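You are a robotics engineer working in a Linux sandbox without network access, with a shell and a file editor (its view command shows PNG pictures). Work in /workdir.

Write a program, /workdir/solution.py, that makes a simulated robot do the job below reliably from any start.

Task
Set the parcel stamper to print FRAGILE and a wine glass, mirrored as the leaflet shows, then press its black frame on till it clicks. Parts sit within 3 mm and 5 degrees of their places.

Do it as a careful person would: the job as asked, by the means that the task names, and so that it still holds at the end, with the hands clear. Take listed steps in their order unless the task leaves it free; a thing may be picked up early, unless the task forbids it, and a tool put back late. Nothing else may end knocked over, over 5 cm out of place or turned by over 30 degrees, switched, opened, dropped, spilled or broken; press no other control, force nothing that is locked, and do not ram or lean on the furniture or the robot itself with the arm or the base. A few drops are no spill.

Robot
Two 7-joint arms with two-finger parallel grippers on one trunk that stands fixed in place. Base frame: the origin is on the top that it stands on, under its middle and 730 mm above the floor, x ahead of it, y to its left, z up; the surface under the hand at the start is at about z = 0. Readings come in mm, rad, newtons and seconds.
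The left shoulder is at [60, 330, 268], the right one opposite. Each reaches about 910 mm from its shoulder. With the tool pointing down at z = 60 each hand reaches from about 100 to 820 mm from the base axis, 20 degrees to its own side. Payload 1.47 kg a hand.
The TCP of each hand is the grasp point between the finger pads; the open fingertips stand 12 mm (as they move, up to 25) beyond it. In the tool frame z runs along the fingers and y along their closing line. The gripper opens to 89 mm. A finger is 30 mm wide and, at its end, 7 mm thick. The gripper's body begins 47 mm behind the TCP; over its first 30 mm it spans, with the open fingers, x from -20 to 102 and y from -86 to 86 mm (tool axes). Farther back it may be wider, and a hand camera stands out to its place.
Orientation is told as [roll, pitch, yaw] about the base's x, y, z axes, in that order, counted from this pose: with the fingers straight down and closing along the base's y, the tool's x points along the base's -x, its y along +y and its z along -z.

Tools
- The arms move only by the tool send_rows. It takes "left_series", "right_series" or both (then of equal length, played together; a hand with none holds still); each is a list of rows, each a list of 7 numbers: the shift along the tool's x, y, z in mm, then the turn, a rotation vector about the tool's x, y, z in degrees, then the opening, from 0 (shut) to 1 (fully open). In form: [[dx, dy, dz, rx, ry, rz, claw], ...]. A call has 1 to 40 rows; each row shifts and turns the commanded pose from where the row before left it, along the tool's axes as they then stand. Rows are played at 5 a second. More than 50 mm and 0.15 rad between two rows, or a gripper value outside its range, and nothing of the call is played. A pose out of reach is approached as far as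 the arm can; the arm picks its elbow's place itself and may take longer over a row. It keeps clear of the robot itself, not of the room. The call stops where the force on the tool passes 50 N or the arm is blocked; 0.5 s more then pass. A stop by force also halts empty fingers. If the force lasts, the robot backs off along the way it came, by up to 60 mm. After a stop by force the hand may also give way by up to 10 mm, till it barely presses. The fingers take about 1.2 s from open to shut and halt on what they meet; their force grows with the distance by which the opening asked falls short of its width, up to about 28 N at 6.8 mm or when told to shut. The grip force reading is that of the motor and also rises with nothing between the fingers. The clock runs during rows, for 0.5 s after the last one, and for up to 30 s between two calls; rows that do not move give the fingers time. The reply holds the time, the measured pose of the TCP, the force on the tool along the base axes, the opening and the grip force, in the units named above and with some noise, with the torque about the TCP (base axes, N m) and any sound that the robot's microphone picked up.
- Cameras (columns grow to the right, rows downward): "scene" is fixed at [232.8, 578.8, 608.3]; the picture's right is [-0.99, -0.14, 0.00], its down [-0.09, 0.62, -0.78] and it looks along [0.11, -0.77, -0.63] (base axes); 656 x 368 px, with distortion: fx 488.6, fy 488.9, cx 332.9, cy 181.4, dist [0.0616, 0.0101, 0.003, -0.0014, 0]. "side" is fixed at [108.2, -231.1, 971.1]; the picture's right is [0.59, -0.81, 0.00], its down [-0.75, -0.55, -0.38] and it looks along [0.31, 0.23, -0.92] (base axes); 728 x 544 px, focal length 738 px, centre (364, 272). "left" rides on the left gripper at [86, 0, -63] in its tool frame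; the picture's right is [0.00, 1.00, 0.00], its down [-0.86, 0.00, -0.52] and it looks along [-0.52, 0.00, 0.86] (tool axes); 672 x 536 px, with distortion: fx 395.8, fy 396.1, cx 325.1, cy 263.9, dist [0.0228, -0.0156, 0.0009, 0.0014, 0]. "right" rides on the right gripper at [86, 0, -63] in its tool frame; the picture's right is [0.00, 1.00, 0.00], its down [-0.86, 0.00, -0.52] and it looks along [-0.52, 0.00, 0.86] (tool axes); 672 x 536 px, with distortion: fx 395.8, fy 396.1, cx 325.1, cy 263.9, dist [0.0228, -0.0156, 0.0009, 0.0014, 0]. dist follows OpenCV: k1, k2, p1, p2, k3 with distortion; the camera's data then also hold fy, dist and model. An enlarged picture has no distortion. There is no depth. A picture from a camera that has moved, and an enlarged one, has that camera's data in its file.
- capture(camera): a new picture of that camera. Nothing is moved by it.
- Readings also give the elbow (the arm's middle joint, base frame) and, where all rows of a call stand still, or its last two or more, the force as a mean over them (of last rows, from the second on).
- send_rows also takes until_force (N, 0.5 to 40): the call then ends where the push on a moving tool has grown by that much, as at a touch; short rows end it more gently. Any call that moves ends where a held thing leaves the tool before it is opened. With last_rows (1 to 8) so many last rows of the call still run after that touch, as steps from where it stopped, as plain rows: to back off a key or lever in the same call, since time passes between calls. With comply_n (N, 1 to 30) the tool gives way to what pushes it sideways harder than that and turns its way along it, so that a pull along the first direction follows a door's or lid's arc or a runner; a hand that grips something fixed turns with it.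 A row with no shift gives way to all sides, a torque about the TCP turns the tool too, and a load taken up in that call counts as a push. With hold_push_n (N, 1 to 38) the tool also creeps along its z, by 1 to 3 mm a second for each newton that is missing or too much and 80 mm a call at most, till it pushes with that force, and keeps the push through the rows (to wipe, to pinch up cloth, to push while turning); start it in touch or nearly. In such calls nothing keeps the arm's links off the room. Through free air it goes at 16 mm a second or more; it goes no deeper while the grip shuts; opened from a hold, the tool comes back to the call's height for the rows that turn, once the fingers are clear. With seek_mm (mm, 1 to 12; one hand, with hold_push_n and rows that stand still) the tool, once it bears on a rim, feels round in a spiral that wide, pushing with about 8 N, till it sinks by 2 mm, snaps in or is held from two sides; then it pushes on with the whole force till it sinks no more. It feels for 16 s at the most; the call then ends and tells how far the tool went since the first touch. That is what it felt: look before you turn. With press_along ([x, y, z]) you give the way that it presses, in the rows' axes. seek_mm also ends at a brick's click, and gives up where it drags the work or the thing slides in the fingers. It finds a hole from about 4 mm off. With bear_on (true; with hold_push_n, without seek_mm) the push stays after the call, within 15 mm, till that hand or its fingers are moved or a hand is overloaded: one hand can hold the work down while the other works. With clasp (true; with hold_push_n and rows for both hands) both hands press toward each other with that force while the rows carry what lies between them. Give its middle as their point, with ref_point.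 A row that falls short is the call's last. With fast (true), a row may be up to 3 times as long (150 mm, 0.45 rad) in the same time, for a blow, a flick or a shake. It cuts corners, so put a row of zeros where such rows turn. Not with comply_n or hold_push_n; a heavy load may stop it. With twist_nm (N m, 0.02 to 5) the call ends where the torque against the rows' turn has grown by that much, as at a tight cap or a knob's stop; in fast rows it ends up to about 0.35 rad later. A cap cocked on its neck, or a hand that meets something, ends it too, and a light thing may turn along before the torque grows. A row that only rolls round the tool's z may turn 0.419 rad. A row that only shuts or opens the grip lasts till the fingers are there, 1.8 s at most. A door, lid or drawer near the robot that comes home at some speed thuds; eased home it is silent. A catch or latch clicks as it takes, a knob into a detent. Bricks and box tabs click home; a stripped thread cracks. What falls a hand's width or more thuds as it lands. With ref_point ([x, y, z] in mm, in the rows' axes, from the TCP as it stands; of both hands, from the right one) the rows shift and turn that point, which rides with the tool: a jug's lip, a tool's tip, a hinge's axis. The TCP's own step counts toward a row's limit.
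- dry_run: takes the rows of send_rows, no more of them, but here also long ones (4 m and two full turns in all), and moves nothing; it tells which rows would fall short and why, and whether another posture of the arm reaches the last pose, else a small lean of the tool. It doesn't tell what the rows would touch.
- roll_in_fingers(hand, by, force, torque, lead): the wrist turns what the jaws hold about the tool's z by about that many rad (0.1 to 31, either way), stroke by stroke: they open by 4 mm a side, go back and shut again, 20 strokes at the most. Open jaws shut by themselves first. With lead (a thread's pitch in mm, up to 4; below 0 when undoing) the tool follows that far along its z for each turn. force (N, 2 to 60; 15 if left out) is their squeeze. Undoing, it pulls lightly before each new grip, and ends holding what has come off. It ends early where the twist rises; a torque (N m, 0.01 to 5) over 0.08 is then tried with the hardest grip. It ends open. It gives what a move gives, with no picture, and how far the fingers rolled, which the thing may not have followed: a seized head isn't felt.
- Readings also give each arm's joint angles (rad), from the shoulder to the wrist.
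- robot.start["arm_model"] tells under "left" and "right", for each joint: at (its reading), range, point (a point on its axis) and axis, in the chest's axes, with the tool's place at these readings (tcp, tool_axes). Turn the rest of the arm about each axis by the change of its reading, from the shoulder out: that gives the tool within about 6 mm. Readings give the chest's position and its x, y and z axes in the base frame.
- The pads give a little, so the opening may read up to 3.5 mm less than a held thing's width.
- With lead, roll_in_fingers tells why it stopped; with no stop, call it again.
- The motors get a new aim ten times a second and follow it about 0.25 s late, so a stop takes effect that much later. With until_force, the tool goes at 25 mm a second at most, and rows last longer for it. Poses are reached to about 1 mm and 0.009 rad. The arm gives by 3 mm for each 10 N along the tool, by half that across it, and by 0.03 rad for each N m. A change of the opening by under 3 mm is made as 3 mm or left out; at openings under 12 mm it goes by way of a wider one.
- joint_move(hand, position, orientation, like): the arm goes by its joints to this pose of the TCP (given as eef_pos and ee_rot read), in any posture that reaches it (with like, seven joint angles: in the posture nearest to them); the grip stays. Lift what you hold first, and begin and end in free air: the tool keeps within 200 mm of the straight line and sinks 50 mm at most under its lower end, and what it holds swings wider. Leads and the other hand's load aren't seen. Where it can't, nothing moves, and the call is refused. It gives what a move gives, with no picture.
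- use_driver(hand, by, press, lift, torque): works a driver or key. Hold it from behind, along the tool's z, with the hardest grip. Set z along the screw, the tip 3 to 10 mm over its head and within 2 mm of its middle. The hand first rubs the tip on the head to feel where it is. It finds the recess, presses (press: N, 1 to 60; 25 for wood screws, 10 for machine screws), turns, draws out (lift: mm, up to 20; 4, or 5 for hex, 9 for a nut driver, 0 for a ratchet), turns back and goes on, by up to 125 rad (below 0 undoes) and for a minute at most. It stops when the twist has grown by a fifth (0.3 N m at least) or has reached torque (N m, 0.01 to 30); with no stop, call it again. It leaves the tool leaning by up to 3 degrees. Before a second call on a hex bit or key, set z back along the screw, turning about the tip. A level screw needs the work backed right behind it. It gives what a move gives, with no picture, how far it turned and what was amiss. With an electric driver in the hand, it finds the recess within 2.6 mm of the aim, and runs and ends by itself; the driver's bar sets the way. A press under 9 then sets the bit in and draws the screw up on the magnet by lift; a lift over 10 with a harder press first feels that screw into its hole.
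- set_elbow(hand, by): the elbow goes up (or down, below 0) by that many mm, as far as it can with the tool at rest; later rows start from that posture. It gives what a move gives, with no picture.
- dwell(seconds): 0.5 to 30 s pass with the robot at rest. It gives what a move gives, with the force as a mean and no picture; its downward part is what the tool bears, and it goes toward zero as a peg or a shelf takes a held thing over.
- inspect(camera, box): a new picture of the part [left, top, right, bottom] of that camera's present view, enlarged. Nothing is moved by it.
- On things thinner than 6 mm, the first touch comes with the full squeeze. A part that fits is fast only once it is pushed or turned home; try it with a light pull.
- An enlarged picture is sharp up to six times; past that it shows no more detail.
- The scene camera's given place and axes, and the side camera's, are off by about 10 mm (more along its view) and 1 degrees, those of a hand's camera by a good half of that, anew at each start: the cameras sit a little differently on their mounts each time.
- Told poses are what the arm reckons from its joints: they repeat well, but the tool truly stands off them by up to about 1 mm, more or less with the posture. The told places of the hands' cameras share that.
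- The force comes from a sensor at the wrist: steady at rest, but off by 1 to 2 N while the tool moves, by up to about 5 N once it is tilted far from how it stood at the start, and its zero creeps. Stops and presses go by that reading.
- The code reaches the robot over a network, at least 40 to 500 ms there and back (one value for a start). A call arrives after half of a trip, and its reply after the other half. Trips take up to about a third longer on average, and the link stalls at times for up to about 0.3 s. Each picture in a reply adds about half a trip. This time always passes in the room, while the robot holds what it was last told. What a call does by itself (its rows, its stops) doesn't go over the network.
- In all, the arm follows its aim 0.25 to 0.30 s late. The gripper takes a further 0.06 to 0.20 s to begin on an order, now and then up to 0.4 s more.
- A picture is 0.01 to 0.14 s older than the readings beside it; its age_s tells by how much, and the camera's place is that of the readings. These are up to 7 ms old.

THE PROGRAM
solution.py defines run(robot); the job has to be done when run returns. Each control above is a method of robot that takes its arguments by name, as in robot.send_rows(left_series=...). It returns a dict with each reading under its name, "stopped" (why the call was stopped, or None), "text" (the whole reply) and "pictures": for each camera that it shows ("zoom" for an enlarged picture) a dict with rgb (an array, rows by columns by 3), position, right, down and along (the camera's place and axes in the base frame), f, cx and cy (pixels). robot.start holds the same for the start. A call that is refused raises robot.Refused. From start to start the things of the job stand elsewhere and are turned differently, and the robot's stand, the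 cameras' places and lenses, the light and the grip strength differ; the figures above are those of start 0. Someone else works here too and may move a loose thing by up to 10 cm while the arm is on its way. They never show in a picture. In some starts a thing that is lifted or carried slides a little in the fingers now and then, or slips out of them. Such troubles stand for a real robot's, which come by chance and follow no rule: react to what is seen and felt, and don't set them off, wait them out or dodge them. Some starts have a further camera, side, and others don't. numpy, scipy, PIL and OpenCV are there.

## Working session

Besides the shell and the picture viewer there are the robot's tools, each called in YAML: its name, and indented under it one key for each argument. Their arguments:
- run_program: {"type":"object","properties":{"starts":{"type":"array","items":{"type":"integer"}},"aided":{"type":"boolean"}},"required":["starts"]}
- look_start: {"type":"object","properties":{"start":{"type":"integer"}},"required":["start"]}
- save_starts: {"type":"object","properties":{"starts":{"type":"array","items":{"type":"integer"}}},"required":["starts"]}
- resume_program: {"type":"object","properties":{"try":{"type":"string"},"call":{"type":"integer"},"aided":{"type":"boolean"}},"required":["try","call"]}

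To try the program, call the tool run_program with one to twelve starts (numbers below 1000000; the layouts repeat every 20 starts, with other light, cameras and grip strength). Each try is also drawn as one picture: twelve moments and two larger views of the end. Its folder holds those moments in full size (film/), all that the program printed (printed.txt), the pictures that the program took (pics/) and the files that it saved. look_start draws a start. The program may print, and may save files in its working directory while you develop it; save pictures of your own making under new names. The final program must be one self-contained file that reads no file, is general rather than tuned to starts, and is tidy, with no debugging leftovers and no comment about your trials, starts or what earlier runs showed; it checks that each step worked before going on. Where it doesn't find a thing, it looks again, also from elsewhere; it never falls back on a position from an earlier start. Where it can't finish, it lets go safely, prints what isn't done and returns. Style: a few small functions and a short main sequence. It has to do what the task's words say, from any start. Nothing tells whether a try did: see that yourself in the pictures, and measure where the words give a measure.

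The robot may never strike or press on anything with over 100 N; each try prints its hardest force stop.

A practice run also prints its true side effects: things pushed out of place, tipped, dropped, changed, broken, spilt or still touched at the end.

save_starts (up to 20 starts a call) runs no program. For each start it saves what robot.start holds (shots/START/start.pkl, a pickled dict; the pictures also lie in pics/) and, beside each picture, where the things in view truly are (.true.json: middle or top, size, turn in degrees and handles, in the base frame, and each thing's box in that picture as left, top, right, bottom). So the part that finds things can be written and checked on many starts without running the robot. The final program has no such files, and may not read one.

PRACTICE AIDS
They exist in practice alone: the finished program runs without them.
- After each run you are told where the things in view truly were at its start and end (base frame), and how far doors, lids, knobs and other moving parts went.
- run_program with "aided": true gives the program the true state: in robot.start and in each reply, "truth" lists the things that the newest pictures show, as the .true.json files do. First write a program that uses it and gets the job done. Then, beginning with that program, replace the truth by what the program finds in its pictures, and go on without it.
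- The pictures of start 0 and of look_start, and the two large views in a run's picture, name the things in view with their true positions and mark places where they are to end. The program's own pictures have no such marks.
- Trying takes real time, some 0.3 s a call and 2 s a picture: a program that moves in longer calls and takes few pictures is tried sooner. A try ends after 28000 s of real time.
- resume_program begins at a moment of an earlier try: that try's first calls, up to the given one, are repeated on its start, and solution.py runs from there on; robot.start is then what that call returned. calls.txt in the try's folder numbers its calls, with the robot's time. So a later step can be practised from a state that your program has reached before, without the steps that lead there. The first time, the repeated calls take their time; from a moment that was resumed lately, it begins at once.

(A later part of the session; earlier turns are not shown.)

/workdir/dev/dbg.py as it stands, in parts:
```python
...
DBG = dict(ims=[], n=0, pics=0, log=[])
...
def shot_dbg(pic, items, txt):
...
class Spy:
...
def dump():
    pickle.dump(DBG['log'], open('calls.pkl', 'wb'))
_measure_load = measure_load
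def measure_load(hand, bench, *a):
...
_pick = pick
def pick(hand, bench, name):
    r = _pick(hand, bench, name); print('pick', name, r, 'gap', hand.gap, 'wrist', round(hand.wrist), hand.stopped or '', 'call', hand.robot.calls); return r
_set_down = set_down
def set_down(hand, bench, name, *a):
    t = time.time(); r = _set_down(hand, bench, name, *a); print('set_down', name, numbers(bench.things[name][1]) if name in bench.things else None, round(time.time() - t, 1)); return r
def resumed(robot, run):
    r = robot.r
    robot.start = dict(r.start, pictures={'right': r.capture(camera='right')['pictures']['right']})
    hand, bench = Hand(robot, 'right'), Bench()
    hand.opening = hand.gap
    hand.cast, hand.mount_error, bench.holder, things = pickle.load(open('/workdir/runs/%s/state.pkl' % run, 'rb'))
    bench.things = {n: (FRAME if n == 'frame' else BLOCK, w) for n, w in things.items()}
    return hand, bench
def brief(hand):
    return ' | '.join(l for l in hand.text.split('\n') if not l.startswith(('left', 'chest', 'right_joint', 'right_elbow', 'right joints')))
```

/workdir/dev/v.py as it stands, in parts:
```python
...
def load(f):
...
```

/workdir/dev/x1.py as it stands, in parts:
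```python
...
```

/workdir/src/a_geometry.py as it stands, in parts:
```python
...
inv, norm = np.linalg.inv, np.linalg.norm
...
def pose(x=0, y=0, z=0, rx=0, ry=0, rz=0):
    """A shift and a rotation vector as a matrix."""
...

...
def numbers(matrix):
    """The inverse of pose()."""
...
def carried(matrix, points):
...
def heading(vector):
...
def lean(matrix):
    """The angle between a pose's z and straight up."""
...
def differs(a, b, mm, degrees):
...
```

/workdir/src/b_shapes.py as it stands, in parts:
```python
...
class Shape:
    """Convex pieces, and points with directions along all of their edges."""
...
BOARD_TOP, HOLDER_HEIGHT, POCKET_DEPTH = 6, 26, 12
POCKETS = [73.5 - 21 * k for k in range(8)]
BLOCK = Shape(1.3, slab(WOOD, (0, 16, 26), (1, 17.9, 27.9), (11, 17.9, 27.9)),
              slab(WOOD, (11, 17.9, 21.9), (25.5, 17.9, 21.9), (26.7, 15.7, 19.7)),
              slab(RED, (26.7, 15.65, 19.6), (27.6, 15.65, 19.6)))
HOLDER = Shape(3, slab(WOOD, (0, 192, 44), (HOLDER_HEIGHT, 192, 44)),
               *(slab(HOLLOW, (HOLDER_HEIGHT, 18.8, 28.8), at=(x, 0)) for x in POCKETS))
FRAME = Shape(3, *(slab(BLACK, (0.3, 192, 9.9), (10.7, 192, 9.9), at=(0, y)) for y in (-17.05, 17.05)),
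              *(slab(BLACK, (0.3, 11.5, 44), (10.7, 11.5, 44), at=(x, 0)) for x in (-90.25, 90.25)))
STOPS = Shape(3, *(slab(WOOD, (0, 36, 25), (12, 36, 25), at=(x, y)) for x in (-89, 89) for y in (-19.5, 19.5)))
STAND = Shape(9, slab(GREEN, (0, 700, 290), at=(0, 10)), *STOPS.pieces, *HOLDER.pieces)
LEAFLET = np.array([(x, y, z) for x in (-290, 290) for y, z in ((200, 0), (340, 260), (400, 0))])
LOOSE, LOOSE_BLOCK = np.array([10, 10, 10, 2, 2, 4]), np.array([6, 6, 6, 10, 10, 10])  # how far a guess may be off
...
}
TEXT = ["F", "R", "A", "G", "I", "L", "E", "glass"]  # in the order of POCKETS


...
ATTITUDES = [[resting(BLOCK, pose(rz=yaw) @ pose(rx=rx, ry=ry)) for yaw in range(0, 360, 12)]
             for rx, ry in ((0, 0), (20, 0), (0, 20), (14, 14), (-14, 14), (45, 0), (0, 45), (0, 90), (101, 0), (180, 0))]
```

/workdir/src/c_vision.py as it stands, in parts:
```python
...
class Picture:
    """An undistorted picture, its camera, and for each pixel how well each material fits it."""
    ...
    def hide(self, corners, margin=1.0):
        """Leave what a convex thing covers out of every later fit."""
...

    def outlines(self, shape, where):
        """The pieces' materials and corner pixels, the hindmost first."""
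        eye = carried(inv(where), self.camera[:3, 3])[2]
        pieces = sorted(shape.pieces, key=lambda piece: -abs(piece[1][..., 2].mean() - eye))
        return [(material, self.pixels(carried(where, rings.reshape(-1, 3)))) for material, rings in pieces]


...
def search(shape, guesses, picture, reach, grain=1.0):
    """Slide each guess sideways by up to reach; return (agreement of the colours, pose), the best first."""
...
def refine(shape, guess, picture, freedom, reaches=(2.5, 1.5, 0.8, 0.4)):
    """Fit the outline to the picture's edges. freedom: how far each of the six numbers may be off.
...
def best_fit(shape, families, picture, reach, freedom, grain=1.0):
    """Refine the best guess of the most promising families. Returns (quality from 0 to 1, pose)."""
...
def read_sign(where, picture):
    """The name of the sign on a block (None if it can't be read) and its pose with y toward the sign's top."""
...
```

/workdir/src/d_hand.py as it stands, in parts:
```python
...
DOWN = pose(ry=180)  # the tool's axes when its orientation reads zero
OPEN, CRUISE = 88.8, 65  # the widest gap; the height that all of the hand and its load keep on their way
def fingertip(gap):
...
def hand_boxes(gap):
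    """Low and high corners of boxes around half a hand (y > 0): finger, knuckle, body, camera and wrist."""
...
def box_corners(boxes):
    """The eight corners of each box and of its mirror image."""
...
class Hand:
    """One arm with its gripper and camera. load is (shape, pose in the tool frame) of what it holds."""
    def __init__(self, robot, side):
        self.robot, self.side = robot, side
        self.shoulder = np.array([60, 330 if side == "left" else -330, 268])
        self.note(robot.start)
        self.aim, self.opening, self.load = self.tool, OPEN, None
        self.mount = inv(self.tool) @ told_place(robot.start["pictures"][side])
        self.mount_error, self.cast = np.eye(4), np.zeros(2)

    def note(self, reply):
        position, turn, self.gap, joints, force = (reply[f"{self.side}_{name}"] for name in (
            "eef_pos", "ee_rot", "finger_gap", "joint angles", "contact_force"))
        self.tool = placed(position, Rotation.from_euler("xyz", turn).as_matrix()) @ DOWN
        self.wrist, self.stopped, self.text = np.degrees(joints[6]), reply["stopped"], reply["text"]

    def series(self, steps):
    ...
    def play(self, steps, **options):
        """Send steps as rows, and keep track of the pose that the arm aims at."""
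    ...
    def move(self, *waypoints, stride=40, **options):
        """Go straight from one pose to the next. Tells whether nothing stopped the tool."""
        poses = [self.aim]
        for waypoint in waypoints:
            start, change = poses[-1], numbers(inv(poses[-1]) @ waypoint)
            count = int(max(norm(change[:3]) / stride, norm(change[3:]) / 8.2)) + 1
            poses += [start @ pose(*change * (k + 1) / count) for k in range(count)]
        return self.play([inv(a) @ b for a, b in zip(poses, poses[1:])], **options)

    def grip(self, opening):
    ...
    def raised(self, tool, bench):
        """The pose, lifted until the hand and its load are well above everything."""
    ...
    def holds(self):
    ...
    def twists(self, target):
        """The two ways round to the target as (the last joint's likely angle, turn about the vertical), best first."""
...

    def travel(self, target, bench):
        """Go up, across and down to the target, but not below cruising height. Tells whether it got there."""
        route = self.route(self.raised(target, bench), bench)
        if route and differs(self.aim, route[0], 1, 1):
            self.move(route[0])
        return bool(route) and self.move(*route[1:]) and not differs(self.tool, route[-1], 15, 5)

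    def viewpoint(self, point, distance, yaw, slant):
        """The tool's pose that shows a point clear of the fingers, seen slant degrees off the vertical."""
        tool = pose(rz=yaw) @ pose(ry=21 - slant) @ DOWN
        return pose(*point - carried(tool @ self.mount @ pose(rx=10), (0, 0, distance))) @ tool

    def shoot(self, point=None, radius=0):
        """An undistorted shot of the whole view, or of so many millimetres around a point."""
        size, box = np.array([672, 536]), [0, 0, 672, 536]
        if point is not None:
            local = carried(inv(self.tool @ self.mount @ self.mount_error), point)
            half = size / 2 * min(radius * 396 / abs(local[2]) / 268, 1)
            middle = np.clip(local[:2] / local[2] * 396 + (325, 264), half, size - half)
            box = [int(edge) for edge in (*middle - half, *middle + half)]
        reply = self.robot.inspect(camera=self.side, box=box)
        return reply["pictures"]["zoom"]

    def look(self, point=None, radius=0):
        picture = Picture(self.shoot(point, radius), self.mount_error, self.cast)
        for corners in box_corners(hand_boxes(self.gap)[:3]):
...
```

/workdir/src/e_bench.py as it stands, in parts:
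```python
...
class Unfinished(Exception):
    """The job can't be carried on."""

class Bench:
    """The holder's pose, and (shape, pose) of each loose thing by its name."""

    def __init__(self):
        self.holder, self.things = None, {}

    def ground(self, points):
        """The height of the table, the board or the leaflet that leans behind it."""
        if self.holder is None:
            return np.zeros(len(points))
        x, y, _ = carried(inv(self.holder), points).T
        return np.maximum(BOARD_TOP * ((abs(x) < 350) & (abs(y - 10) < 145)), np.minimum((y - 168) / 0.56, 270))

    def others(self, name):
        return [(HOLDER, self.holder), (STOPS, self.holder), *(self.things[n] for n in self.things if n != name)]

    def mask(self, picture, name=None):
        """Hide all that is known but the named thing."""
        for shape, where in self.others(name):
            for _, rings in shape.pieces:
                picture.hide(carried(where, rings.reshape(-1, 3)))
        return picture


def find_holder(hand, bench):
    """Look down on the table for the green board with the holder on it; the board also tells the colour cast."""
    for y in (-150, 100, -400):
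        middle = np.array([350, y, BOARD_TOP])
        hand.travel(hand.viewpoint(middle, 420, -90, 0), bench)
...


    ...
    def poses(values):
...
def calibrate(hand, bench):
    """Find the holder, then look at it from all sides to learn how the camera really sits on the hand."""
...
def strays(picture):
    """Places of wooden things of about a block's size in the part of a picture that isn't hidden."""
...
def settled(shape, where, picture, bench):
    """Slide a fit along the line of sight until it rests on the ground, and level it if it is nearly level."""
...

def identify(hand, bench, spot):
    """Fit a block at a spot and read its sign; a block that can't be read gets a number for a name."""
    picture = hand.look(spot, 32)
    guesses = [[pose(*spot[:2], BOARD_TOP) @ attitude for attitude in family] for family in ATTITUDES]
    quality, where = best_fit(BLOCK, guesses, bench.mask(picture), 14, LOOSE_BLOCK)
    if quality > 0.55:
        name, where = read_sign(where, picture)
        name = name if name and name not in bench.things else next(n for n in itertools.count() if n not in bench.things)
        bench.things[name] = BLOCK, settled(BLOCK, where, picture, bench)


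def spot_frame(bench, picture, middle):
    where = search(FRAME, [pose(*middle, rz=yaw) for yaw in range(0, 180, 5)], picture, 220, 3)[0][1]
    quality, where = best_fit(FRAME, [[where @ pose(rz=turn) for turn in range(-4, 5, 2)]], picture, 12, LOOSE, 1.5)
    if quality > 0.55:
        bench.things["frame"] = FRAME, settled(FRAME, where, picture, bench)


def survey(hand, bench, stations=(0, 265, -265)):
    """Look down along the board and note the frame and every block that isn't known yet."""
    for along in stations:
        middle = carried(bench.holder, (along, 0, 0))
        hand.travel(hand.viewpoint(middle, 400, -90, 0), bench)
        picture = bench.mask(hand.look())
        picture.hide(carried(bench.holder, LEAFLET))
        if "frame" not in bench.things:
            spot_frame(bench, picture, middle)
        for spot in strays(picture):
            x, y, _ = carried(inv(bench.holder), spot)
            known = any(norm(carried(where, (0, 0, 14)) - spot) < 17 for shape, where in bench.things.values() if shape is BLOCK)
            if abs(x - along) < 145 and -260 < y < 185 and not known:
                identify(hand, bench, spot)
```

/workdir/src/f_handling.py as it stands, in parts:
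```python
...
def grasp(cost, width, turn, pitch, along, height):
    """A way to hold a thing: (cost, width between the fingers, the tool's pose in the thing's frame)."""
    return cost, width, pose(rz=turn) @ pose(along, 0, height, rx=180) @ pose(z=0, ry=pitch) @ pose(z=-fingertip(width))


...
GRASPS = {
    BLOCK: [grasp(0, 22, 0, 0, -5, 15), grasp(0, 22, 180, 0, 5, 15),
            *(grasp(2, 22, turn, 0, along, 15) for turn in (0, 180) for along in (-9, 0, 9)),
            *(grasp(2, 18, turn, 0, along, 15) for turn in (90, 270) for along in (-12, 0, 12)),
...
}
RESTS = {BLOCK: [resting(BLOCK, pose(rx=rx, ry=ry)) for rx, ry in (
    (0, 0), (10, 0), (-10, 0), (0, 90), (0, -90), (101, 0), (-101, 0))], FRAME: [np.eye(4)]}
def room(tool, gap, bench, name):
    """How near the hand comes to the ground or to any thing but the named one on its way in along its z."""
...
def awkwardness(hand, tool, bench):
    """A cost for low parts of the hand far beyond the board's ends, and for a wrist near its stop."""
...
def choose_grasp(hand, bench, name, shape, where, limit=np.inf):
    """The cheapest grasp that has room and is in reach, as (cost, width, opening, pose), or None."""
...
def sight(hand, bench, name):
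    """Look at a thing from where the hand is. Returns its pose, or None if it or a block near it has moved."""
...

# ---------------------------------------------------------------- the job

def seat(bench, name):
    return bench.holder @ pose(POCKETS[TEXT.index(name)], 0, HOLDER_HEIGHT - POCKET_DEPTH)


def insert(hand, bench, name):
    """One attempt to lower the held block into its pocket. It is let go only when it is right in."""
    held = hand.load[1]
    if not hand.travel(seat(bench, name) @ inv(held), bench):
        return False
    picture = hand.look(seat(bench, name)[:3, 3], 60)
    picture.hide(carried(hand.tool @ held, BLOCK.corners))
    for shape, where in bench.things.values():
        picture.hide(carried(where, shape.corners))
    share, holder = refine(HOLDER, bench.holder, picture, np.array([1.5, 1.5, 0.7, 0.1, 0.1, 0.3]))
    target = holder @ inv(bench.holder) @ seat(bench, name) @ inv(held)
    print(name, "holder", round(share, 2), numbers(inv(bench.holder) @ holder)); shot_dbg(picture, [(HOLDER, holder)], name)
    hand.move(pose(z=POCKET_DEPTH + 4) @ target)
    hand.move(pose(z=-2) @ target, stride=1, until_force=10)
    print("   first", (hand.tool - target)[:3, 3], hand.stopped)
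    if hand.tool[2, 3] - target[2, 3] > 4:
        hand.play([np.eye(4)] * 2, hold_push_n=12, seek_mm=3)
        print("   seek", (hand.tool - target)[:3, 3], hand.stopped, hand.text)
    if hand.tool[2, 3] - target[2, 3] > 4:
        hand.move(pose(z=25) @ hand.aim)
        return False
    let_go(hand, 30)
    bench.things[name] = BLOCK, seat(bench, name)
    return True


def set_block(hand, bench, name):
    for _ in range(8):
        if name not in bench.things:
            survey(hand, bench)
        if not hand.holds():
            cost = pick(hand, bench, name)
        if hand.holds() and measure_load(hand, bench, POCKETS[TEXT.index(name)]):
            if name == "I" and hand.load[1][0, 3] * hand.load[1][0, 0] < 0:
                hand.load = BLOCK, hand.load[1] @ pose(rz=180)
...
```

View /workdir/dev/m1.png

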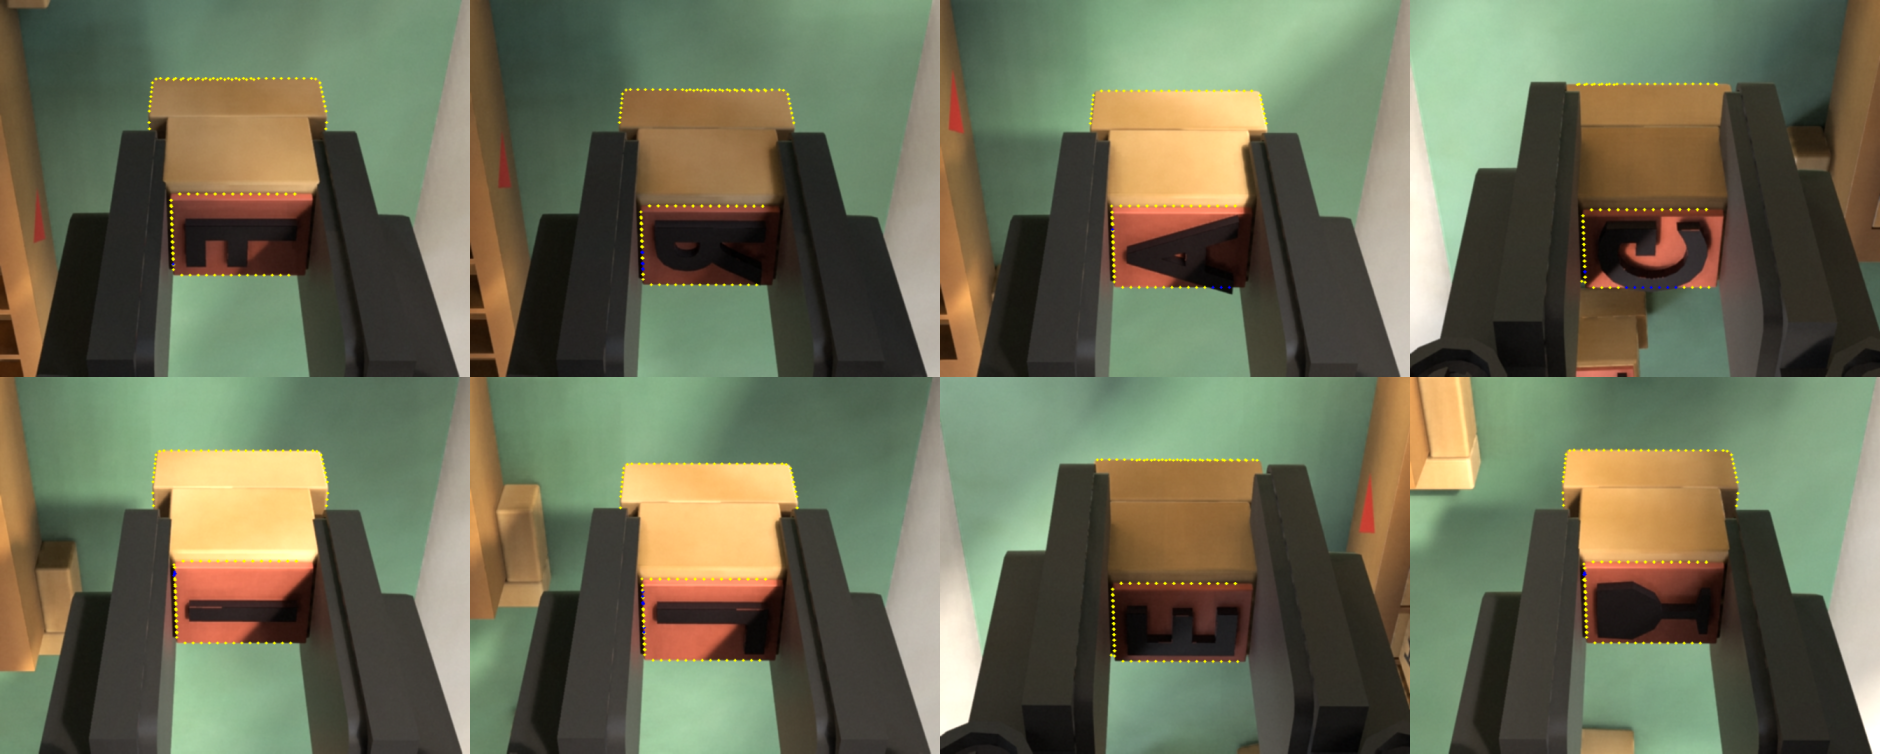

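```bash
cd /workdir && python3 - <<'E'
def sub(f,a,b):
    s=open(f).read(); assert s.count(a)==1,(f,a,s.count(a)); open(f,'w').write(s.replace(a,b))
f='src/d_hand.py'
sub(f,'''        self.note(robot.start)
        self.aim, self.opening, self.load = self.tool, OPEN, None
''','''        self.opening, self.load, self.sounds = OPEN, None, ""
        self.note(robot.start)
        self.aim = self.tool
''')
sub(f,'''        self.wrist, self.stopped, self.text = np.degrees(joints[6]), reply["stopped"], reply["text"]
''','''        self.wrist, self.push, self.stopped = np.degrees(joints[6]), force[2], reply["stopped"]
        self.sounds += str(reply.get("heard", ""))
''')
sub(f,'''Tells whether nothing stopped the tool."""''','''Tells whether the tool arrived."""''')
sub(f,'''        return self.play([inv(a) @ b for a, b in zip(poses, poses[1:])], **options)
''','''        steps = [inv(a) @ b for a, b in zip(poses, poses[1:])]
        return self.play(steps, **options) and not differs(self.tool, poses[-1], 4, 2)
''')
s=open(f).read()
a=s.index('    def travel(self'); b=s.index('    def viewpoint(')
s=s[:a]+'''    def travel(self, target, bench):
        """Go up, across and down to the target, but not below cruising height. Tells whether it got there."""
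        target = self.raised(target, bench)
        route = self.route(target, bench) or self.home(bench) and self.route(target, bench)
        if route and differs(self.aim, route[0], 1, 1) and not self.move(route[0]):
            return False
        return bool(route) and self.move(*route[1:])

    def home(self, bench):
        """Go by the joints to look down on the holder. This also brings the elbow back up."""
        if bench.holder is None:
            return False
        target = self.viewpoint(carried(bench.holder, (0, 0, HOLDER_HEIGHT)), 270, -90, 0)
        self.move(pose(z=max(0, 190 - self.aim[2, 3])) @ self.raised(self.aim, bench))
        like = [np.radians(heading(target[:3, 3] - self.shoulder)), -0.3, 0, 2.4, 0, 0.9, -0.9]
        turn = Rotation.from_matrix((target @ DOWN)[:3, :3]).as_euler("xyz")
        self.note(self.robot.joint_move(hand=self.side, position=target[:3, 3].tolist(), orientation=turn.tolist(), like=like))
        self.aim = self.tool if differs(self.tool, target, 3, 2) else target
        return self.aim is target

'''+s[b:]
a=s.index('    def look(self')
s=s[:a]+'''    def look(self, point=None, radius=0, depth=30):
        """A picture in which the fingers are hidden, to the given depth from their faces toward the camera."""
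        picture, boxes = Picture(self.shoot(point, radius), self.mount_error, self.cast), hand_boxes(self.gap)[:3]
        boxes[:, 0, 0] = boxes[:, 1, 0] - depth
        for corners in box_corners(boxes):
            picture.hide(carried(self.tool, corners), 0.2)
        return picture
'''
open(f,'w').write(s)

f='src/b_shapes.py'
sub(f,'''LEAFLET = ''','''SEATS = {name: pose(x, 0, HOLDER_HEIGHT - POCKET_DEPTH) for name, x in zip(TEXT, POCKETS)}
SEATS["frame"] = pose(z=HOLDER_HEIGHT)
FILLED = [Shape(2, HOLDER.pieces[0], *HOLDER.pieces[1 + count:],
                *((m, carried(SEATS[name], rings)) for name in TEXT[:count] for m, rings in BLOCK.pieces[1:]))
          for count in range(9)]  # the holder with so many blocks in it
LEAFLET = ''')
sub(f,'''TEXT = ["F", "R", "A", "G", "I", "L", "E", "glass"]  # in the order of POCKETS
''','')
sub(f,'''POCKETS = [73.5''','''TEXT = ["F", "R", "A", "G", "I", "L", "E", "glass"]
POCKETS = [73.5''')

f='src/e_bench.py'
s=open(f).read()
a=s.index('class Bench'); b=s.index('def find_holder')
s=s[:a]+'''class Bench:
    """The holder's pose, how many blocks are in it, and (shape, pose) of each loose thing by its name."""

    def __init__(self):
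        self.holder, self.count, self.things = None, 0, {}

    def along(self, point):
        return carried(inv(self.holder), point)[0]

    def ground(self, points):
        """The height of the table, the board or the leaflet that leans behind it."""
        if self.holder is None:
            return np.zeros(len(points))
        x, y, _ = carried(inv(self.holder), points).T
        return np.maximum(BOARD_TOP * ((abs(x) < 350) & (abs(y - 10) < 145)), np.minimum((y - 168) / 0.56, 270))

    def others(self, name=None):
        loose = [thing for other, thing in self.things.items() if other != name]
        return [(FILLED[self.count], self.holder), (STOPS, self.holder), *loose]

    def mask(self, picture, name=None):
        """Hide all that is known but the named thing."""
        for shape, where in self.others(name):
            picture.cover(shape, where)
        return picture


'''+s[b:]
a=s.index('def identify(')
s=s[:a]+'''def identify(hand, bench, spot):
    """Fit a block at a spot and read its sign; one that can't be read gets a number. Returns that name."""
    picture = hand.look(spot, 32)
    guesses = [[pose(*spot[:2], BOARD_TOP) @ attitude for attitude in family] for family in ATTITUDES]
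    quality, where = best_fit(BLOCK, guesses, bench.mask(picture), 14, LOOSE_BLOCK)
    if quality < 0.55:
        return None
    name, where = read_sign(where, picture)
    name = name or next(number for number in itertools.count() if number not in bench.things)
    bench.things[name] = BLOCK, settled(BLOCK, where, picture, bench)
    return name


def read_aslant(hand, bench, number):
    """Look at an unread block from the side that its sign faces."""
    where = bench.things[number][1]
    pad = carried(where, (0, 0, 24))
    for aside in (0, 35, -35):
        if hand.travel(hand.viewpoint(pad, 190, heading(-where[:, 2]) + aside, 48), bench):
            picture = hand.look(pad, 32)
            name, seen = read_sign(best_fit(BLOCK, [[where]], picture, 8, LOOSE_BLOCK / 2)[1], picture)
            if name:
                del bench.things[number]
                bench.things[name] = BLOCK, settled(BLOCK, seen, picture, bench)
                return


def spot_frame(bench, picture, middle):
    where = search(FRAME, [pose(*middle, rz=yaw) for yaw in range(0, 180, 5)], picture, 220, 3)[0][1]
    quality, where = best_fit(FRAME, [[where @ pose(rz=turn) for turn in range(-4, 5, 2)]], picture, 12, LOOSE, 1.5)
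    if quality > 0.55:
        bench.things["frame"] = FRAME, settled(FRAME, where, picture, bench)


def survey(hand, bench, along):
    """Look down on a stretch of the board: forget what has gone from there, and note what is new."""
    middle = carried(bench.holder, (along, 0, 0))
    if not hand.travel(hand.viewpoint(middle, 400, -90, 0), bench):
        return
    picture = hand.look()
    for name, (shape, where) in list(bench.things.items()):
        if abs(bench.along(where[:3, 3]) - along) < 140 and search(shape, [where], picture, 3)[0][0] < 0.3:
            del bench.things[name]
    bench.mask(picture).hide(carried(bench.holder, LEAFLET))
    if "frame" not in bench.things:
        spot_frame(bench, picture, middle)
    names = []
    for spot in strays(picture):
        x, y, _ = carried(inv(bench.holder), spot)
        blocks = [carried(where, (0, 0, 14)) for shape, where in bench.things.values() if shape is BLOCK]
        if abs(x - along) < 145 and -260 < y < 185 and all(norm(block - spot) > 17 for block in blocks):
            names.append(identify(hand, bench, spot))
    for number in (name for name in names if isinstance(name, int)):
        read_aslant(hand, bench, number)


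def find(hand, bench, name, near):
    """Look for a thing, first near a place, then all along the board. A lying block that can't be read may be it."""
    for along in (np.clip(bench.along(near), -330, 330), 0, 265, -265, 130, -130, 380, -380):
        if name not in bench.things:
            survey(hand, bench, along)
    unread = [number for number, (_, where) in bench.things.items() if isinstance(number, int) and lean(where) > 45]
    if name in TEXT and name not in bench.things and unread:
        bench.things[name] = bench.things.pop(unread[0])
    if name not in bench.things:
        raise Unfinished(f"{name} wasn't found")
'''
open(f,'w').write(s)
sub('src/c_vision.py','''    def outlines(self''','''    def cover(self, shape, where):
        for _, rings in shape.pieces:
            self.hide(carried(where, rings.reshape(-1, 3)))

    def outlines(self''')

f='src/f_handling.py'
s=open(f).read()
s=s.replace('''grasp(0, 22, 0, 0, -5, 15), grasp(0, 22, 180, 0, 5, 15)''','''grasp(0, 22, 0, 0, -5.5, 16), grasp(0, 22, 180, 0, 5.5, 16)''').replace('grasp(2, 22, turn, 0, along, 15)','grasp(2, 22, turn, 0, along, 16)')
s=s.replace('@ pose(z=0, ry=pitch)','@ pose(ry=pitch)')
a=s.index('def pick(')
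s=s[:a]+'''def pick(hand, bench, name):
    """One attempt to take a thing. Returns the cost of the grasp that was tried."""
    shape, where = bench.things[name]
    choice = choose_grasp(hand, bench, name, shape, where)
    if not choice:
        raise Unfinished(f"there is no room to grasp {name}")
    cost, width, opening, offset = choice
    hand.grip(opening)
    seen = sight(hand, bench, name) if hand.travel(where @ offset @ pose(z=-50), bench) else None
    del bench.things[name]
    if seen is not None and hand.move(seen @ offset @ pose(z=-40)):
        if hand.move(seen @ offset, stride=3, until_force=6):
            hand.grip(0)
        if hand.opening == 0 and -4 < hand.gap - width < 2:
            hand.load = shape, inv(offset)
            hand.move(pose(z=30) @ hand.aim)
        else:
            let_go(hand, opening)
    return cost


def let_go(hand, opening):
    hand.load = None
    hand.grip(opening)
    hand.move(hand.aim @ pose(z=-40))


def measure_load(hand, bench, name):
    """Carry the load to the bare board beside its seat and see how it sits in the fingers."""
    shape, held = hand.load
    station = bench.holder @ pose(SEATS[name][0, 3], -75, rz=180 * (held[0, 0] < 0)) @ pose(rx=180)
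    if not hand.travel(station, bench) or not hand.holds():
        return False
    picture = hand.look(carried(hand.tool @ held, shape.corners.mean(0)), 30 if shape is BLOCK else 150, depth=1)
    slides = itertools.product(range(-6, 7, 3), range(-3, 10, 3), (-20, -10, -4, 0, 4, 10, 20))
    guesses = [hand.tool @ pose(x, 0, z + 20, ry=turn) @ pose(z=-20) @ held for x, z, turn in slides]
    closing = abs(held[1, :3])
    quality, seen = best_fit(shape, [[hand.tool @ held], guesses], picture, 0, np.r_[4 - 3 * closing, 0.3 + 6 * closing])
    if quality > 0.45:
        hand.load = shape, inv(hand.tool) @ seen
    return quality > 0.45


def free_spots(bench):
    """Places on the board, those with the most room around them first."""
    spots = carried(bench.holder, [(x, y, 0) for x in range(-270, 271, 30) for y in range(-105, 91, 15)])
    points = np.vstack([carried(where, shape.points[::4]) for shape, where in bench.others()])
    space = norm(spots[:, None, :2] - points[:, :2], axis=2).min(1)
    return spots[np.argsort(norm(spots - bench.holder[:3, 3], axis=1) / 10 - np.minimum(space, 70))][:25]


def set_down(hand, bench, name, cost):
    """Put the load on the board, as nearly upright as can be, where it can be taken in a better way."""
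    shape, held = hand.load
    opening = hand.gap + 9
    for rest, spot, yaw in itertools.product(RESTS[shape], free_spots(bench), range(-90, 270, 45)):
        where = pose(*spot, rz=yaw) @ rest
        tool = where @ inv(held)
        if (lean(tool) > 112 and room(tool, opening, bench, name) > 2 and awkwardness(hand, tool, bench) < 0.5
                and choose_grasp(hand, bench, name, shape, where, max(cost, 1)) and hand.route(tool, bench)):
            if hand.travel(tool, bench) and hand.move(pose(z=8) @ tool):
                hand.move(pose(z=-3) @ tool, stride=1, until_force=4)
                let_go(hand, opening)
            return
    raise Unfinished(f"there is no room to set {name} down")
'''
open(f,'w').write(s)
open('src/g_job.py','w').write('''

# ---------------------------------------------------------------- the job

def fits(hand, bench, name):
    """Whether the load can go to its seat as it is held. What looks the same either way round may be turned."""
    shape, held = hand.load
    for held in [held, held @ pose(rz=180)] if name in ("I", "frame") else [held]:
        tool = bench.holder @ SEATS[name] @ inv(held)
        if lean(tool) > 150 and room(tool, hand.gap + 8, bench, name) > 0.3 and hand.twists(tool)[0][0] < 170:
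            hand.load = shape, held
            return True
    return False


def lower(hand, bench, name):
    """One attempt to lower the load onto its seat. It is let go only when it is well in."""
    shape, held = hand.load
    if not hand.travel(bench.holder @ SEATS[name] @ inv(held), bench):
        return
    picture = hand.look((bench.holder @ SEATS[name])[:3, 3], 60 if shape is BLOCK else 150)
    picture.cover(shape, hand.tool @ held)
    share, holder = refine(FILLED[bench.count], bench.holder, picture, np.array([1.5, 1.5, 0.7, 0.1, 0.1, 0.3]))
    target = (holder if share > 0.3 else bench.holder) @ SEATS[name] @ inv(held)
    DBG_lower(hand, bench, name, picture, share, holder, target)
    if hand.move(pose(z=16 if shape is BLOCK else 22) @ target):
        hand.move(pose(z=-2) @ target, stride=1, until_force=10 if shape is BLOCK else 5)
        print("   first", (hand.tool - target)[:3, 3], (hand.stopped or "")[:70])
        if hand.holds() and hand.tool[2, 3] - target[2, 3] > 5:
            hand.play([np.eye(4)] * 2, hold_push_n=10, seek_mm=3)
            print("   seek", (hand.tool - target)[:3, 3], (hand.stopped or "")[:100])
    if hand.tool[2, 3] - target[2, 3] < 5:
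        let_go(hand, hand.gap + 8)
    else:
        hand.move(pose(z=30) @ hand.aim)


def is_seated(hand, bench, name):
    """Look down on the holder from home. Tells whether the thing is on its seat, the right way round."""
    seat = bench.holder @ SEATS[name]
    if name == "frame":
        quality, seen = best_fit(FRAME, [[seat]], hand.look(seat[:3, 3], 115), 6, np.array([2, 2, 2, 2, 1, 1]))
        return quality > 0.5 and not differs(seat, seen, 4, 3)
    picture = hand.look(carried(seat, (0, 0, 28)), 32)
    quality, seen = best_fit(PAD, [[seat]], picture, 5, np.array([2, 2, 1, 1, 1, 2]))
    sign, read = read_sign(seen, picture)
    return quality > 0.4 and sign == name and not differs(seat, seen if name == "I" else read, 3.5, 6)


def put(hand, bench, name):
    """Bring a block or the frame to its seat, by way of the board if it can't be taken the right way at once."""
    cost = 0
    for _ in range(ATTEMPTS):
        if not hand.holds():
            near = hand.tool[:3, 3]
            hand.home(bench)
            if name not in bench.things:
                if is_seated(hand, bench, name):
                    return
                find(hand, bench, name, near)
                hand.home(bench)
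            cost = pick(hand, bench, name)
        if hand.holds() and measure_load(hand, bench, name):
            if fits(hand, bench, name):
                lower(hand, bench, name)
            else:
                set_down(hand, bench, name, cost)
    raise Unfinished(f"{name} couldn't be put in place")


def press_frame(hand, bench):
    """Press on both rails with the fingertips, harder and harder, till the frame has clicked."""
    hand.grip(30)
    touch = bench.holder @ SEATS["frame"] @ pose(z=11, rz=180) @ pose(rx=180) @ pose(z=-fingertip(30))
    for along in (0, 50, -50):
        if hand.travel(touch @ pose(along), bench) and hand.move(touch @ pose(along, 0, -6)):
            for _ in range(20):
                clicked = hand.sounds.rfind("snap") > hand.sounds.rfind("pop")
                if hand.push > (20 if clicked else 42) or not hand.play([pose(z=0.7)] * 2):
                    break
            print("   pressed", hand.push, (hand.tool - touch)[:3, 3], hand.sounds)
            hand.move(pose(z=50) @ hand.aim)
        if hand.sounds.rfind("snap") > hand.sounds.rfind("pop"):
            return
    raise Unfinished("the frame didn't click")


def job(robot, hand, bench):
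    Hand(robot, "left").travel(pose(280, 520, 330) @ DOWN, bench)
    calibrate(hand, bench)
    for along in (0, 265, -265):
        survey(hand, bench, along)
    for name in TEXT:
        put(hand, bench, name)
        bench.count += 1
    put(hand, bench, "frame")
    press_frame(hand, bench)
    hand.home(bench)
    if not all(is_seated(hand, bench, name) for name in SEATS):
        raise Unfinished("something has left its seat")
''')
sub('src/b_shapes.py','HOLDER = Shape(3','PAD = Shape(1, BLOCK.pieces[2])\nHOLDER = Shape(3')
sub('src/f_handling.py','RESTS = {','ATTEMPTS = 10\nRESTS = {')
s=open('dev/dbg.py').read()
s=s[:s.index('_measure_load = ')]+'''
def DBG_lower(hand, bench, name, picture, share, holder, target):
    print('   holder', round(share, 2), numbers(inv(bench.holder) @ holder)[[0, 1, 2, 5]]); shot_dbg(picture, [(FILLED[bench.count], holder)], name)
def wrap(fn, say):
    old = globals()[fn]
    def new(hand, bench, *a):
        pre = hand.load; r = old(hand, bench, *a); say(hand, bench, r, pre, *a); return r
    globals()[fn] = new
def _h(load): H = load[1]; return np.r_[H[:3, 3], np.degrees(np.arctan2(H[0, 2], -H[2, 2]))]
wrap('measure_load', lambda h, b, r, pre, n: print('   load', r, 'q%.2f' % DBG['q'], _h(h.load) if h.load else None, 'was', _h(pre), 'gap', h.gap, 'ov', DBG['n'] - 1))
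wrap('pick', lambda h, b, r, pre, n: print('pick', n, r, 'OK' if h.load else 'FAILED', 'gap', h.gap, 'at', h.tool[:3, 3].round(), 'wrist', round(h.wrist), 'call', h.robot.calls, 'ov', DBG['n'] - 1))
wrap('set_down', lambda h, b, r, pre, n, c: print('set_down', n, h.tool[:3, 3].round(), 'lean', round(lean(h.tool)), 'call', h.robot.calls))
wrap('is_seated', lambda h, b, r, pre, n: r or print('   NOT seated', n, 'q%.2f' % DBG['q'], 'ov', DBG['n'] - 1))
wrap('identify', lambda h, b, r, pre, s: print('   seen', r, 'q%.2f' % DBG['q'], *((carried(b.things[r][1], (0, 0, 15)).round(), round(heading(b.things[r][1][:, 0])), 'lean', round(lean(b.things[r][1]))) if r is not None else (s.round(),)), 'ov', DBG['n'] - 1))
wrap('read_aslant', lambda h, b, r, pre, n: print('   aslant', n, list(b.things)[-1]))
wrap('calibrate', lambda h, b, r, pre: print('cast', h.cast, 'mount', numbers(h.mount_error), 'holder', numbers(b.holder)))
_note = Hand.note
def note(self, reply):
    _note(self, reply)
    s = reply['stopped'] or ''
    if reply.get('heard') or (s and 'as much as was asked' not in s and 'it sank' not in s):
        print('   !! call', getattr(self.robot, 'calls', 0), 't', reply['t'], self.tool[:3, 3].round(), 'gap', self.gap, reply.get('heard', ''), s[:160])
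Hand.note = note
def resumed(robot, run):
    r = robot.r
    robot.start = dict(r.start, pictures={'right': r.capture(camera='right')['pictures']['right']})
    hand, bench = Hand(robot, 'right'), Bench()
    hand.opening = hand.gap
    hand.cast, hand.mount_error, bench.holder = pickle.load(open('/workdir/runs/%s/state.pkl' % run, 'rb'))[:3]
    return hand, bench
'''
open('dev/dbg.py','w').write(s)
open('dev/x1.py','w').write('''import builtins
LINES = []
def print(*a):
    LINES.append(' '.join(str(x) for x in a))
def run(robot):
    robot = Spy(robot); t0 = time.process_time()
    hand, bench = Hand(robot, 'right'), Bench()
    try:
        job(robot, hand, bench); end = 'DONE'
    except Exception:
        end = traceback.format_exc()[-700:]
    pickle.dump((hand.cast, hand.mount_error, bench.holder), open('state.pkl', 'wb'))
    dump(); open('log.txt', 'w').write('\\n'.join(LINES + [end]) + '\\n')
    builtins.print(end, 'cpu', round(time.process_time() - t0), 'pics', DBG['pics'])
''')
E
python3 dev/build.py dev/dbg.py dev/x1.py
```

```text
947 lines
```

run_program:
  starts: [5,9,12,19]

```text
start 5: the program ran to its end; ended at 294 s after 176 calls; force stops 0; side effects: none; picture: runs/010_start5/film.png
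truly, at the start (base frame, mm): letter f block middle [488.0, 3.0, 21.0], turned 114.0 degrees; letter r block middle [405.0, -557.0, 9.0], turned -71.0 degrees; letter a block middle [431.0, 97.0, 21.0], turned -33.0 degrees; letter g block middle [451.0, -353.0, 21.0], turned -91.0 degrees; letter i block middle [297.0, -170.0, 21.0], turned -55.0 degrees; letter l block middle [305.0, -437.0, 21.0], turned -52.0 degrees; letter e block middle [418.0, 2.0, 21.0], turned -57.0 degrees; wine glass block middle [374.0, -308.0, 21.0], turned 148.0 degrees; retaining frame middle [468.0, -165.0, 12.0], turned -84.0 degrees; letter o block middle [302.0, 50.0, 21.0], turned -94.0 degrees; type holder middle [362.0, -180.0, 19.0], turned -90.0 degrees; green work board middle [372.0, -180.0, 9.0], turned -90.0 degrees; letter t block middle [277.0, -330.0, 21.0], turned -87.0 degrees; letter p block middle [432.0, -410.0, 21.0], turned 94.0 degrees; leaflet middle [643.0, -163.0, 133.0], turned -92.0 degrees; orange t-shirt middle [340.0, 341.0, 31.0], its own corners (two of the hem, then the upper outer ends) [[353.0, 307.0, 7.0], [357.0, 334.0, 1.0], [425.0, 399.0, 1.0], [238.0, 313.0, 1.0]], the middle of its top edge [322.0, 385.0, 2.0], 21% lying open
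truly, at the end (base frame, mm): letter f block middle [257.0, -230.0, 21.0], turned -91.0 degrees; letter r block middle [405.0, -557.0, 9.0], turned -71.0 degrees; letter a block middle [431.0, 97.0, 21.0], turned -33.0 degrees; letter g block middle [451.0, -353.0, 21.0], turned -91.0 degrees; letter i block middle [266.0, -115.0, 21.0], turned -30.0 degrees; letter l block middle [305.0, -437.0, 21.0], turned -52.0 degrees; letter e block middle [418.0, 2.0, 21.0], turned -57.0 degrees; wine glass block middle [374.0, -308.0, 21.0], turned 148.0 degrees; retaining frame middle [468.0, -165.0, 12.0], turned -84.0 degrees; letter t block middle [277.0, -330.0, 21.0], turned -87.0 degrees; type holder middle [363.0, -179.0, 19.0], turned -90.0 degrees; green work board middle [372.0, -180.0, 9.0], turned -90.0 degrees; letter p block middle [432.0, -410.0, 21.0], turned 94.0 degrees; letter o block middle [302.0, 50.0, 21.0], turned -94.0 degrees; orange t-shirt middle [340.0, 341.0, 31.0], its own corners (two of the hem, then the upper outer ends) [[353.0, 307.0, 7.0], [357.0, 334.0, 1.0], [425.0, 399.0, 1.0], [238.0, 313.0, 1.0]], the middle of its top edge [322.0, 385.0, 2.0], 21% lying open; leaflet middle [643.0, -163.0, 133.0], turned -92.0 degrees
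Traceback (most recent call last):
  File "solution.py", line 942, in run
    job(robot, hand, bench); end = 'DONE'
    ~~~^^^^^^^^^^^^^^^^^^^^
  File "solution.py", line 861, in job
    put(hand, bench, name)
    ~~~^^^^^^^^^^^^^^^^^^^
  File "solution.py", line 835, in put
    raise Unfinished(f"{name} couldn't be put in place")
<run_path>.Unfinished: F couldn't be put in place
 cpu 11 pics 49

start 9: the program ran to its end; ended at 661 s after 540 calls; force stops 0; side effects: none; picture: runs/010_start9/film.png
truly, at the start (base frame, mm): letter f block middle [374.0, -20.0, 21.0], turned -82.0 degrees; letter r block middle [199.0, -403.0, 9.0], turned 164.0 degrees; letter a block middle [490.0, 82.0, 21.0], turned 77.0 degrees; letter g block middle [501.0, -394.0, 21.0], turned 156.0 degrees; letter i block middle [374.0, 41.0, 21.0], turned 110.0 degrees; letter l block middle [372.0, -416.0, 21.0], turned -52.0 degrees; letter e block middle [442.0, 3.0, 21.0], turned 67.0 degrees; wine glass block middle [495.0, -331.0, 21.0], turned 169.0 degrees; retaining frame middle [462.0, -180.0, 12.0], turned -90.0 degrees; type holder middle [362.0, -180.0, 19.0], turned -90.0 degrees; green work board middle [372.0, -180.0, 9.0], turned -90.0 degrees; leaflet middle [645.0, -179.0, 133.0], turned -90.0 degrees; letter o block middle [302.0, 50.0, 21.0], turned -94.0 degrees; letter t block middle [277.0, -330.0, 21.0], turned -87.0 degrees; letter p block middle [432.0, -410.0, 21.0], turned 94.0 degrees; orange t-shirt middle [340.0, 341.0, 31.0], its own corners (two of the hem, then the upper outer ends) [[353.0, 307.0, 7.0], [357.0, 334.0, 1.0], [425.0, 399.0, 1.0], [238.0, 313.0, 1.0]], the middle of its top edge [322.0, 385.0, 2.0], 21%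 lying open
truly, at the end (base frame, mm): letter f block middle [362.0, -252.0, 35.0], turned -90.0 degrees; letter r block middle [361.0, -231.0, 35.0], turned -90.0 degrees; letter a block middle [362.0, -211.0, 35.0], turned -89.0 degrees; letter g block middle [362.0, -190.0, 35.0], turned -90.0 degrees; letter i block middle [362.0, -168.0, 35.0], turned 90.0 degrees; letter l block middle [361.0, -147.0, 35.0], turned -90.0 degrees; letter e block middle [362.0, -126.0, 35.0], turned -90.0 degrees; wine glass block middle [362.0, -106.0, 35.0], turned -90.0 degrees; retaining frame middle [362.0, -179.0, 38.0], turned 90.0 degrees; type holder middle [362.0, -179.0, 19.0], turned -90.0 degrees; green work board middle [372.0, -180.0, 9.0], turned -90.0 degrees; letter t block middle [277.0, -330.0, 21.0], turned -87.0 degrees; letter p block middle [432.0, -410.0, 21.0], turned 94.0 degrees; leaflet middle [645.0, -179.0, 133.0], turned -90.0 degrees; orange t-shirt middle [340.0, 341.0, 31.0], its own corners (two of the hem, then the upper outer ends) [[353.0, 307.0, 7.0], [357.0, 334.0, 1.0], [425.0, 399.0, 1.0], [238.0, 313.0, 1.0]], the middle of its top edge [322.0, 385.0, 2.0], 21% lying open; letter o block middle [302.0, 50.0, 21.0], turned -94.0 degrees
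DONE cpu 18 pics 109

start 12: the program ran to its end; ended at 337 s after 370 calls; force stops 0; side effects: none; picture: runs/010_start12/film.png
truly, at the start (base frame, mm): letter f block middle [328.0, -91.0, 21.0], turned -124.0 degrees; letter r block middle [346.0, -532.0, 21.0], turned 153.0 degrees; letter a block middle [183.0, 16.0, 21.0], turned 115.0 degrees; letter g block middle [464.0, -248.0, 21.0], turned 0.0 degrees; letter i block middle [260.0, 58.0, 21.0], turned -116.0 degrees; letter l block middle [314.0, -599.0, 9.0], turned 168.0 degrees; letter e block middle [375.0, -52.0, 21.0], turned 92.0 degrees; wine glass block middle [349.0, -374.0, 21.0], turned 111.0 degrees; retaining frame middle [412.0, -230.0, 12.0], turned -90.0 degrees; letter o block middle [252.0, 0.0, 21.0], turned -94.0 degrees; leaflet middle [595.0, -265.0, 133.0], turned -88.0 degrees; orange t-shirt middle [290.0, 291.0, 31.0], its own corners (two of the hem, then the upper outer ends) [[303.0, 257.0, 7.0], [307.0, 284.0, 1.0], [375.0, 349.0, 1.0], [188.0, 263.0, 1.0]], the middle of its top edge [272.0, 335.0, 2.0], 21% lying open; type holder middle [312.0, -230.0, 19.0], turned -90.0 degrees; green work board middle [322.0, -230.0, 9.0], turned -90.0 degrees; letter p block middle [382.0, -460.0, 21.0], turned 94.0 degrees; letter t block middle [227.0, -380.0, 21.0], turned -87.0 degrees
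truly, at the end (base frame, mm): letter f block middle [313.0, -304.0, 35.0], turned -90.0 degrees; letter r block middle [313.0, -282.0, 35.0], turned -90.0 degrees; letter a block middle [313.0, -261.0, 35.0], turned -89.0 degrees; letter g block middle [312.0, -240.0, 35.0], turned -90.0 degrees; letter i block middle [208.0, -231.0, 15.0], turned 47.0 degrees; letter l block middle [314.0, -599.0, 9.0], turned 168.0 degrees; letter e block middle [375.0, -52.0, 21.0], turned 92.0 degrees; wine glass block middle [349.0, -374.0, 21.0], turned 111.0 degrees; retaining frame middle [412.0, -230.0, 12.0], turned -90.0 degrees; type holder middle [312.0, -230.0, 19.0], turned -90.0 degrees; green work board middle [322.0, -230.0, 9.0], turned -90.0 degrees; letter t block middle [227.0, -380.0, 21.0], turned -87.0 degrees; letter p block middle [382.0, -460.0, 21.0], turned 94.0 degrees; leaflet middle [595.0, -265.0, 133.0], turned -88.0 degrees; red tape gun middle [201.0, 534.0, 29.0], turned 10.0 degrees; letter o block middle [252.0, 0.0, 21.0], turned -94.0 degrees
Traceback (most recent call last):
  File "solution.py", line 942, in run
    job(robot, hand, bench); end = 'DONE'
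    ~~~^^^^^^^^^^^^^^^^^^^^
  File "solution.py", line 861, in job
    put(hand, bench, name)
    ~~~^^^^^^^^^^^^^^^^^^^
  File "solution.py", line 835, in put
    raise Unfinished(f"{name} couldn't be put in place")
<run_path>.Unfinished: I couldn't be put in place
 cpu 17 pics 81

start 19: the program ran to its end; ended at 504 s after 436 calls; force stops 0; side effects: none; picture: runs/010_start19/film.png
truly, at the start (base frame, mm): letter f block middle [503.0, 12.0, 21.0], turned 0.0 degrees; letter r block middle [405.0, -465.0, 21.0], turned 164.0 degrees; letter a block middle [299.0, -73.0, 21.0], turned -160.0 degrees; letter g block middle [384.0, -319.0, 21.0], turned 45.0 degrees; letter i block middle [363.0, 238.0, 9.0], turned 92.0 degrees; letter l block middle [302.0, -353.0, 21.0], turned -87.0 degrees; letter e block middle [398.0, -262.0, 21.0], turned 134.0 degrees; wine glass block middle [330.0, 16.0, 21.0], turned -144.0 degrees; retaining frame middle [462.0, -130.0, 12.0], turned -90.0 degrees; type holder middle [362.0, -130.0, 19.0], turned -90.0 degrees; letter p block middle [432.0, -360.0, 21.0], turned 94.0 degrees; letter t block middle [277.0, -280.0, 21.0], turned -87.0 degrees; letter o block middle [302.0, 100.0, 21.0], turned -94.0 degrees; green work board middle [372.0, -130.0, 9.0], turned -90.0 degrees; leaflet middle [638.0, -63.0, 133.0], turned -90.0 degrees; orange t-shirt middle [340.0, 391.0, 31.0], its own corners (two of the hem, then the upper outer ends) [[353.0, 357.0, 7.0], [357.0, 384.0, 1.0], [425.0, 449.0, 1.0], [238.0, 363.0, 1.0]], the middle of its top edge [322.0, 435.0, 2.0], 21% lying open
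truly, at the end (base frame, mm): letter f block middle [361.0, -204.0, 35.0], turned -90.0 degrees; letter r block middle [362.0, -182.0, 35.0], turned -90.0 degrees; letter a block middle [362.0, -162.0, 35.0], turned -90.0 degrees; letter g block middle [362.0, -141.0, 35.0], turned -90.0 degrees; letter i block middle [270.0, -41.0, 15.0], turned -100.0 degrees; letter l block middle [302.0, -353.0, 21.0], turned -87.0 degrees; letter e block middle [398.0, -262.0, 21.0], turned 134.0 degrees; wine glass block middle [330.0, 16.0, 21.0], turned -144.0 degrees; retaining frame middle [462.0, -130.0, 12.0], turned -90.0 degrees; type holder middle [362.0, -130.0, 19.0], turned -90.0 degrees; green work board middle [372.0, -130.0, 9.0], turned -90.0 degrees; letter t block middle [277.0, -280.0, 21.0], turned -87.0 degrees; letter p block middle [432.0, -360.0, 21.0], turned 94.0 degrees; leaflet middle [638.0, -63.0, 133.0], turned -90.0 degrees; red tape gun middle [251.0, 634.0, 29.0], turned 10.0 degrees; orange t-shirt middle [340.0, 391.0, 31.0], its own corners (two of the hem, then the upper outer ends) [[353.0, 357.0, 7.0], [357.0, 384.0, 1.0], [425.0, 449.0, 1.0], [238.0, 363.0, 1.0]], the middle of its top edge [322.0, 435.0, 2.0], 21% lying open
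Traceback (most recent call last):
  File "solution.py", line 942, in run
    job(robot, hand, bench); end = 'DONE'
    ~~~^^^^^^^^^^^^^^^^^^^^
  File "solution.py", line 861, in job
    put(hand, bench, name)
    ~~~^^^^^^^^^^^^^^^^^^^
  File "solution.py", line 835, in put
    raise Unfinished(f"{name} couldn't be put in place")
<run_path>.Unfinished: I couldn't be put in place
 cpu 16 pics 92
```

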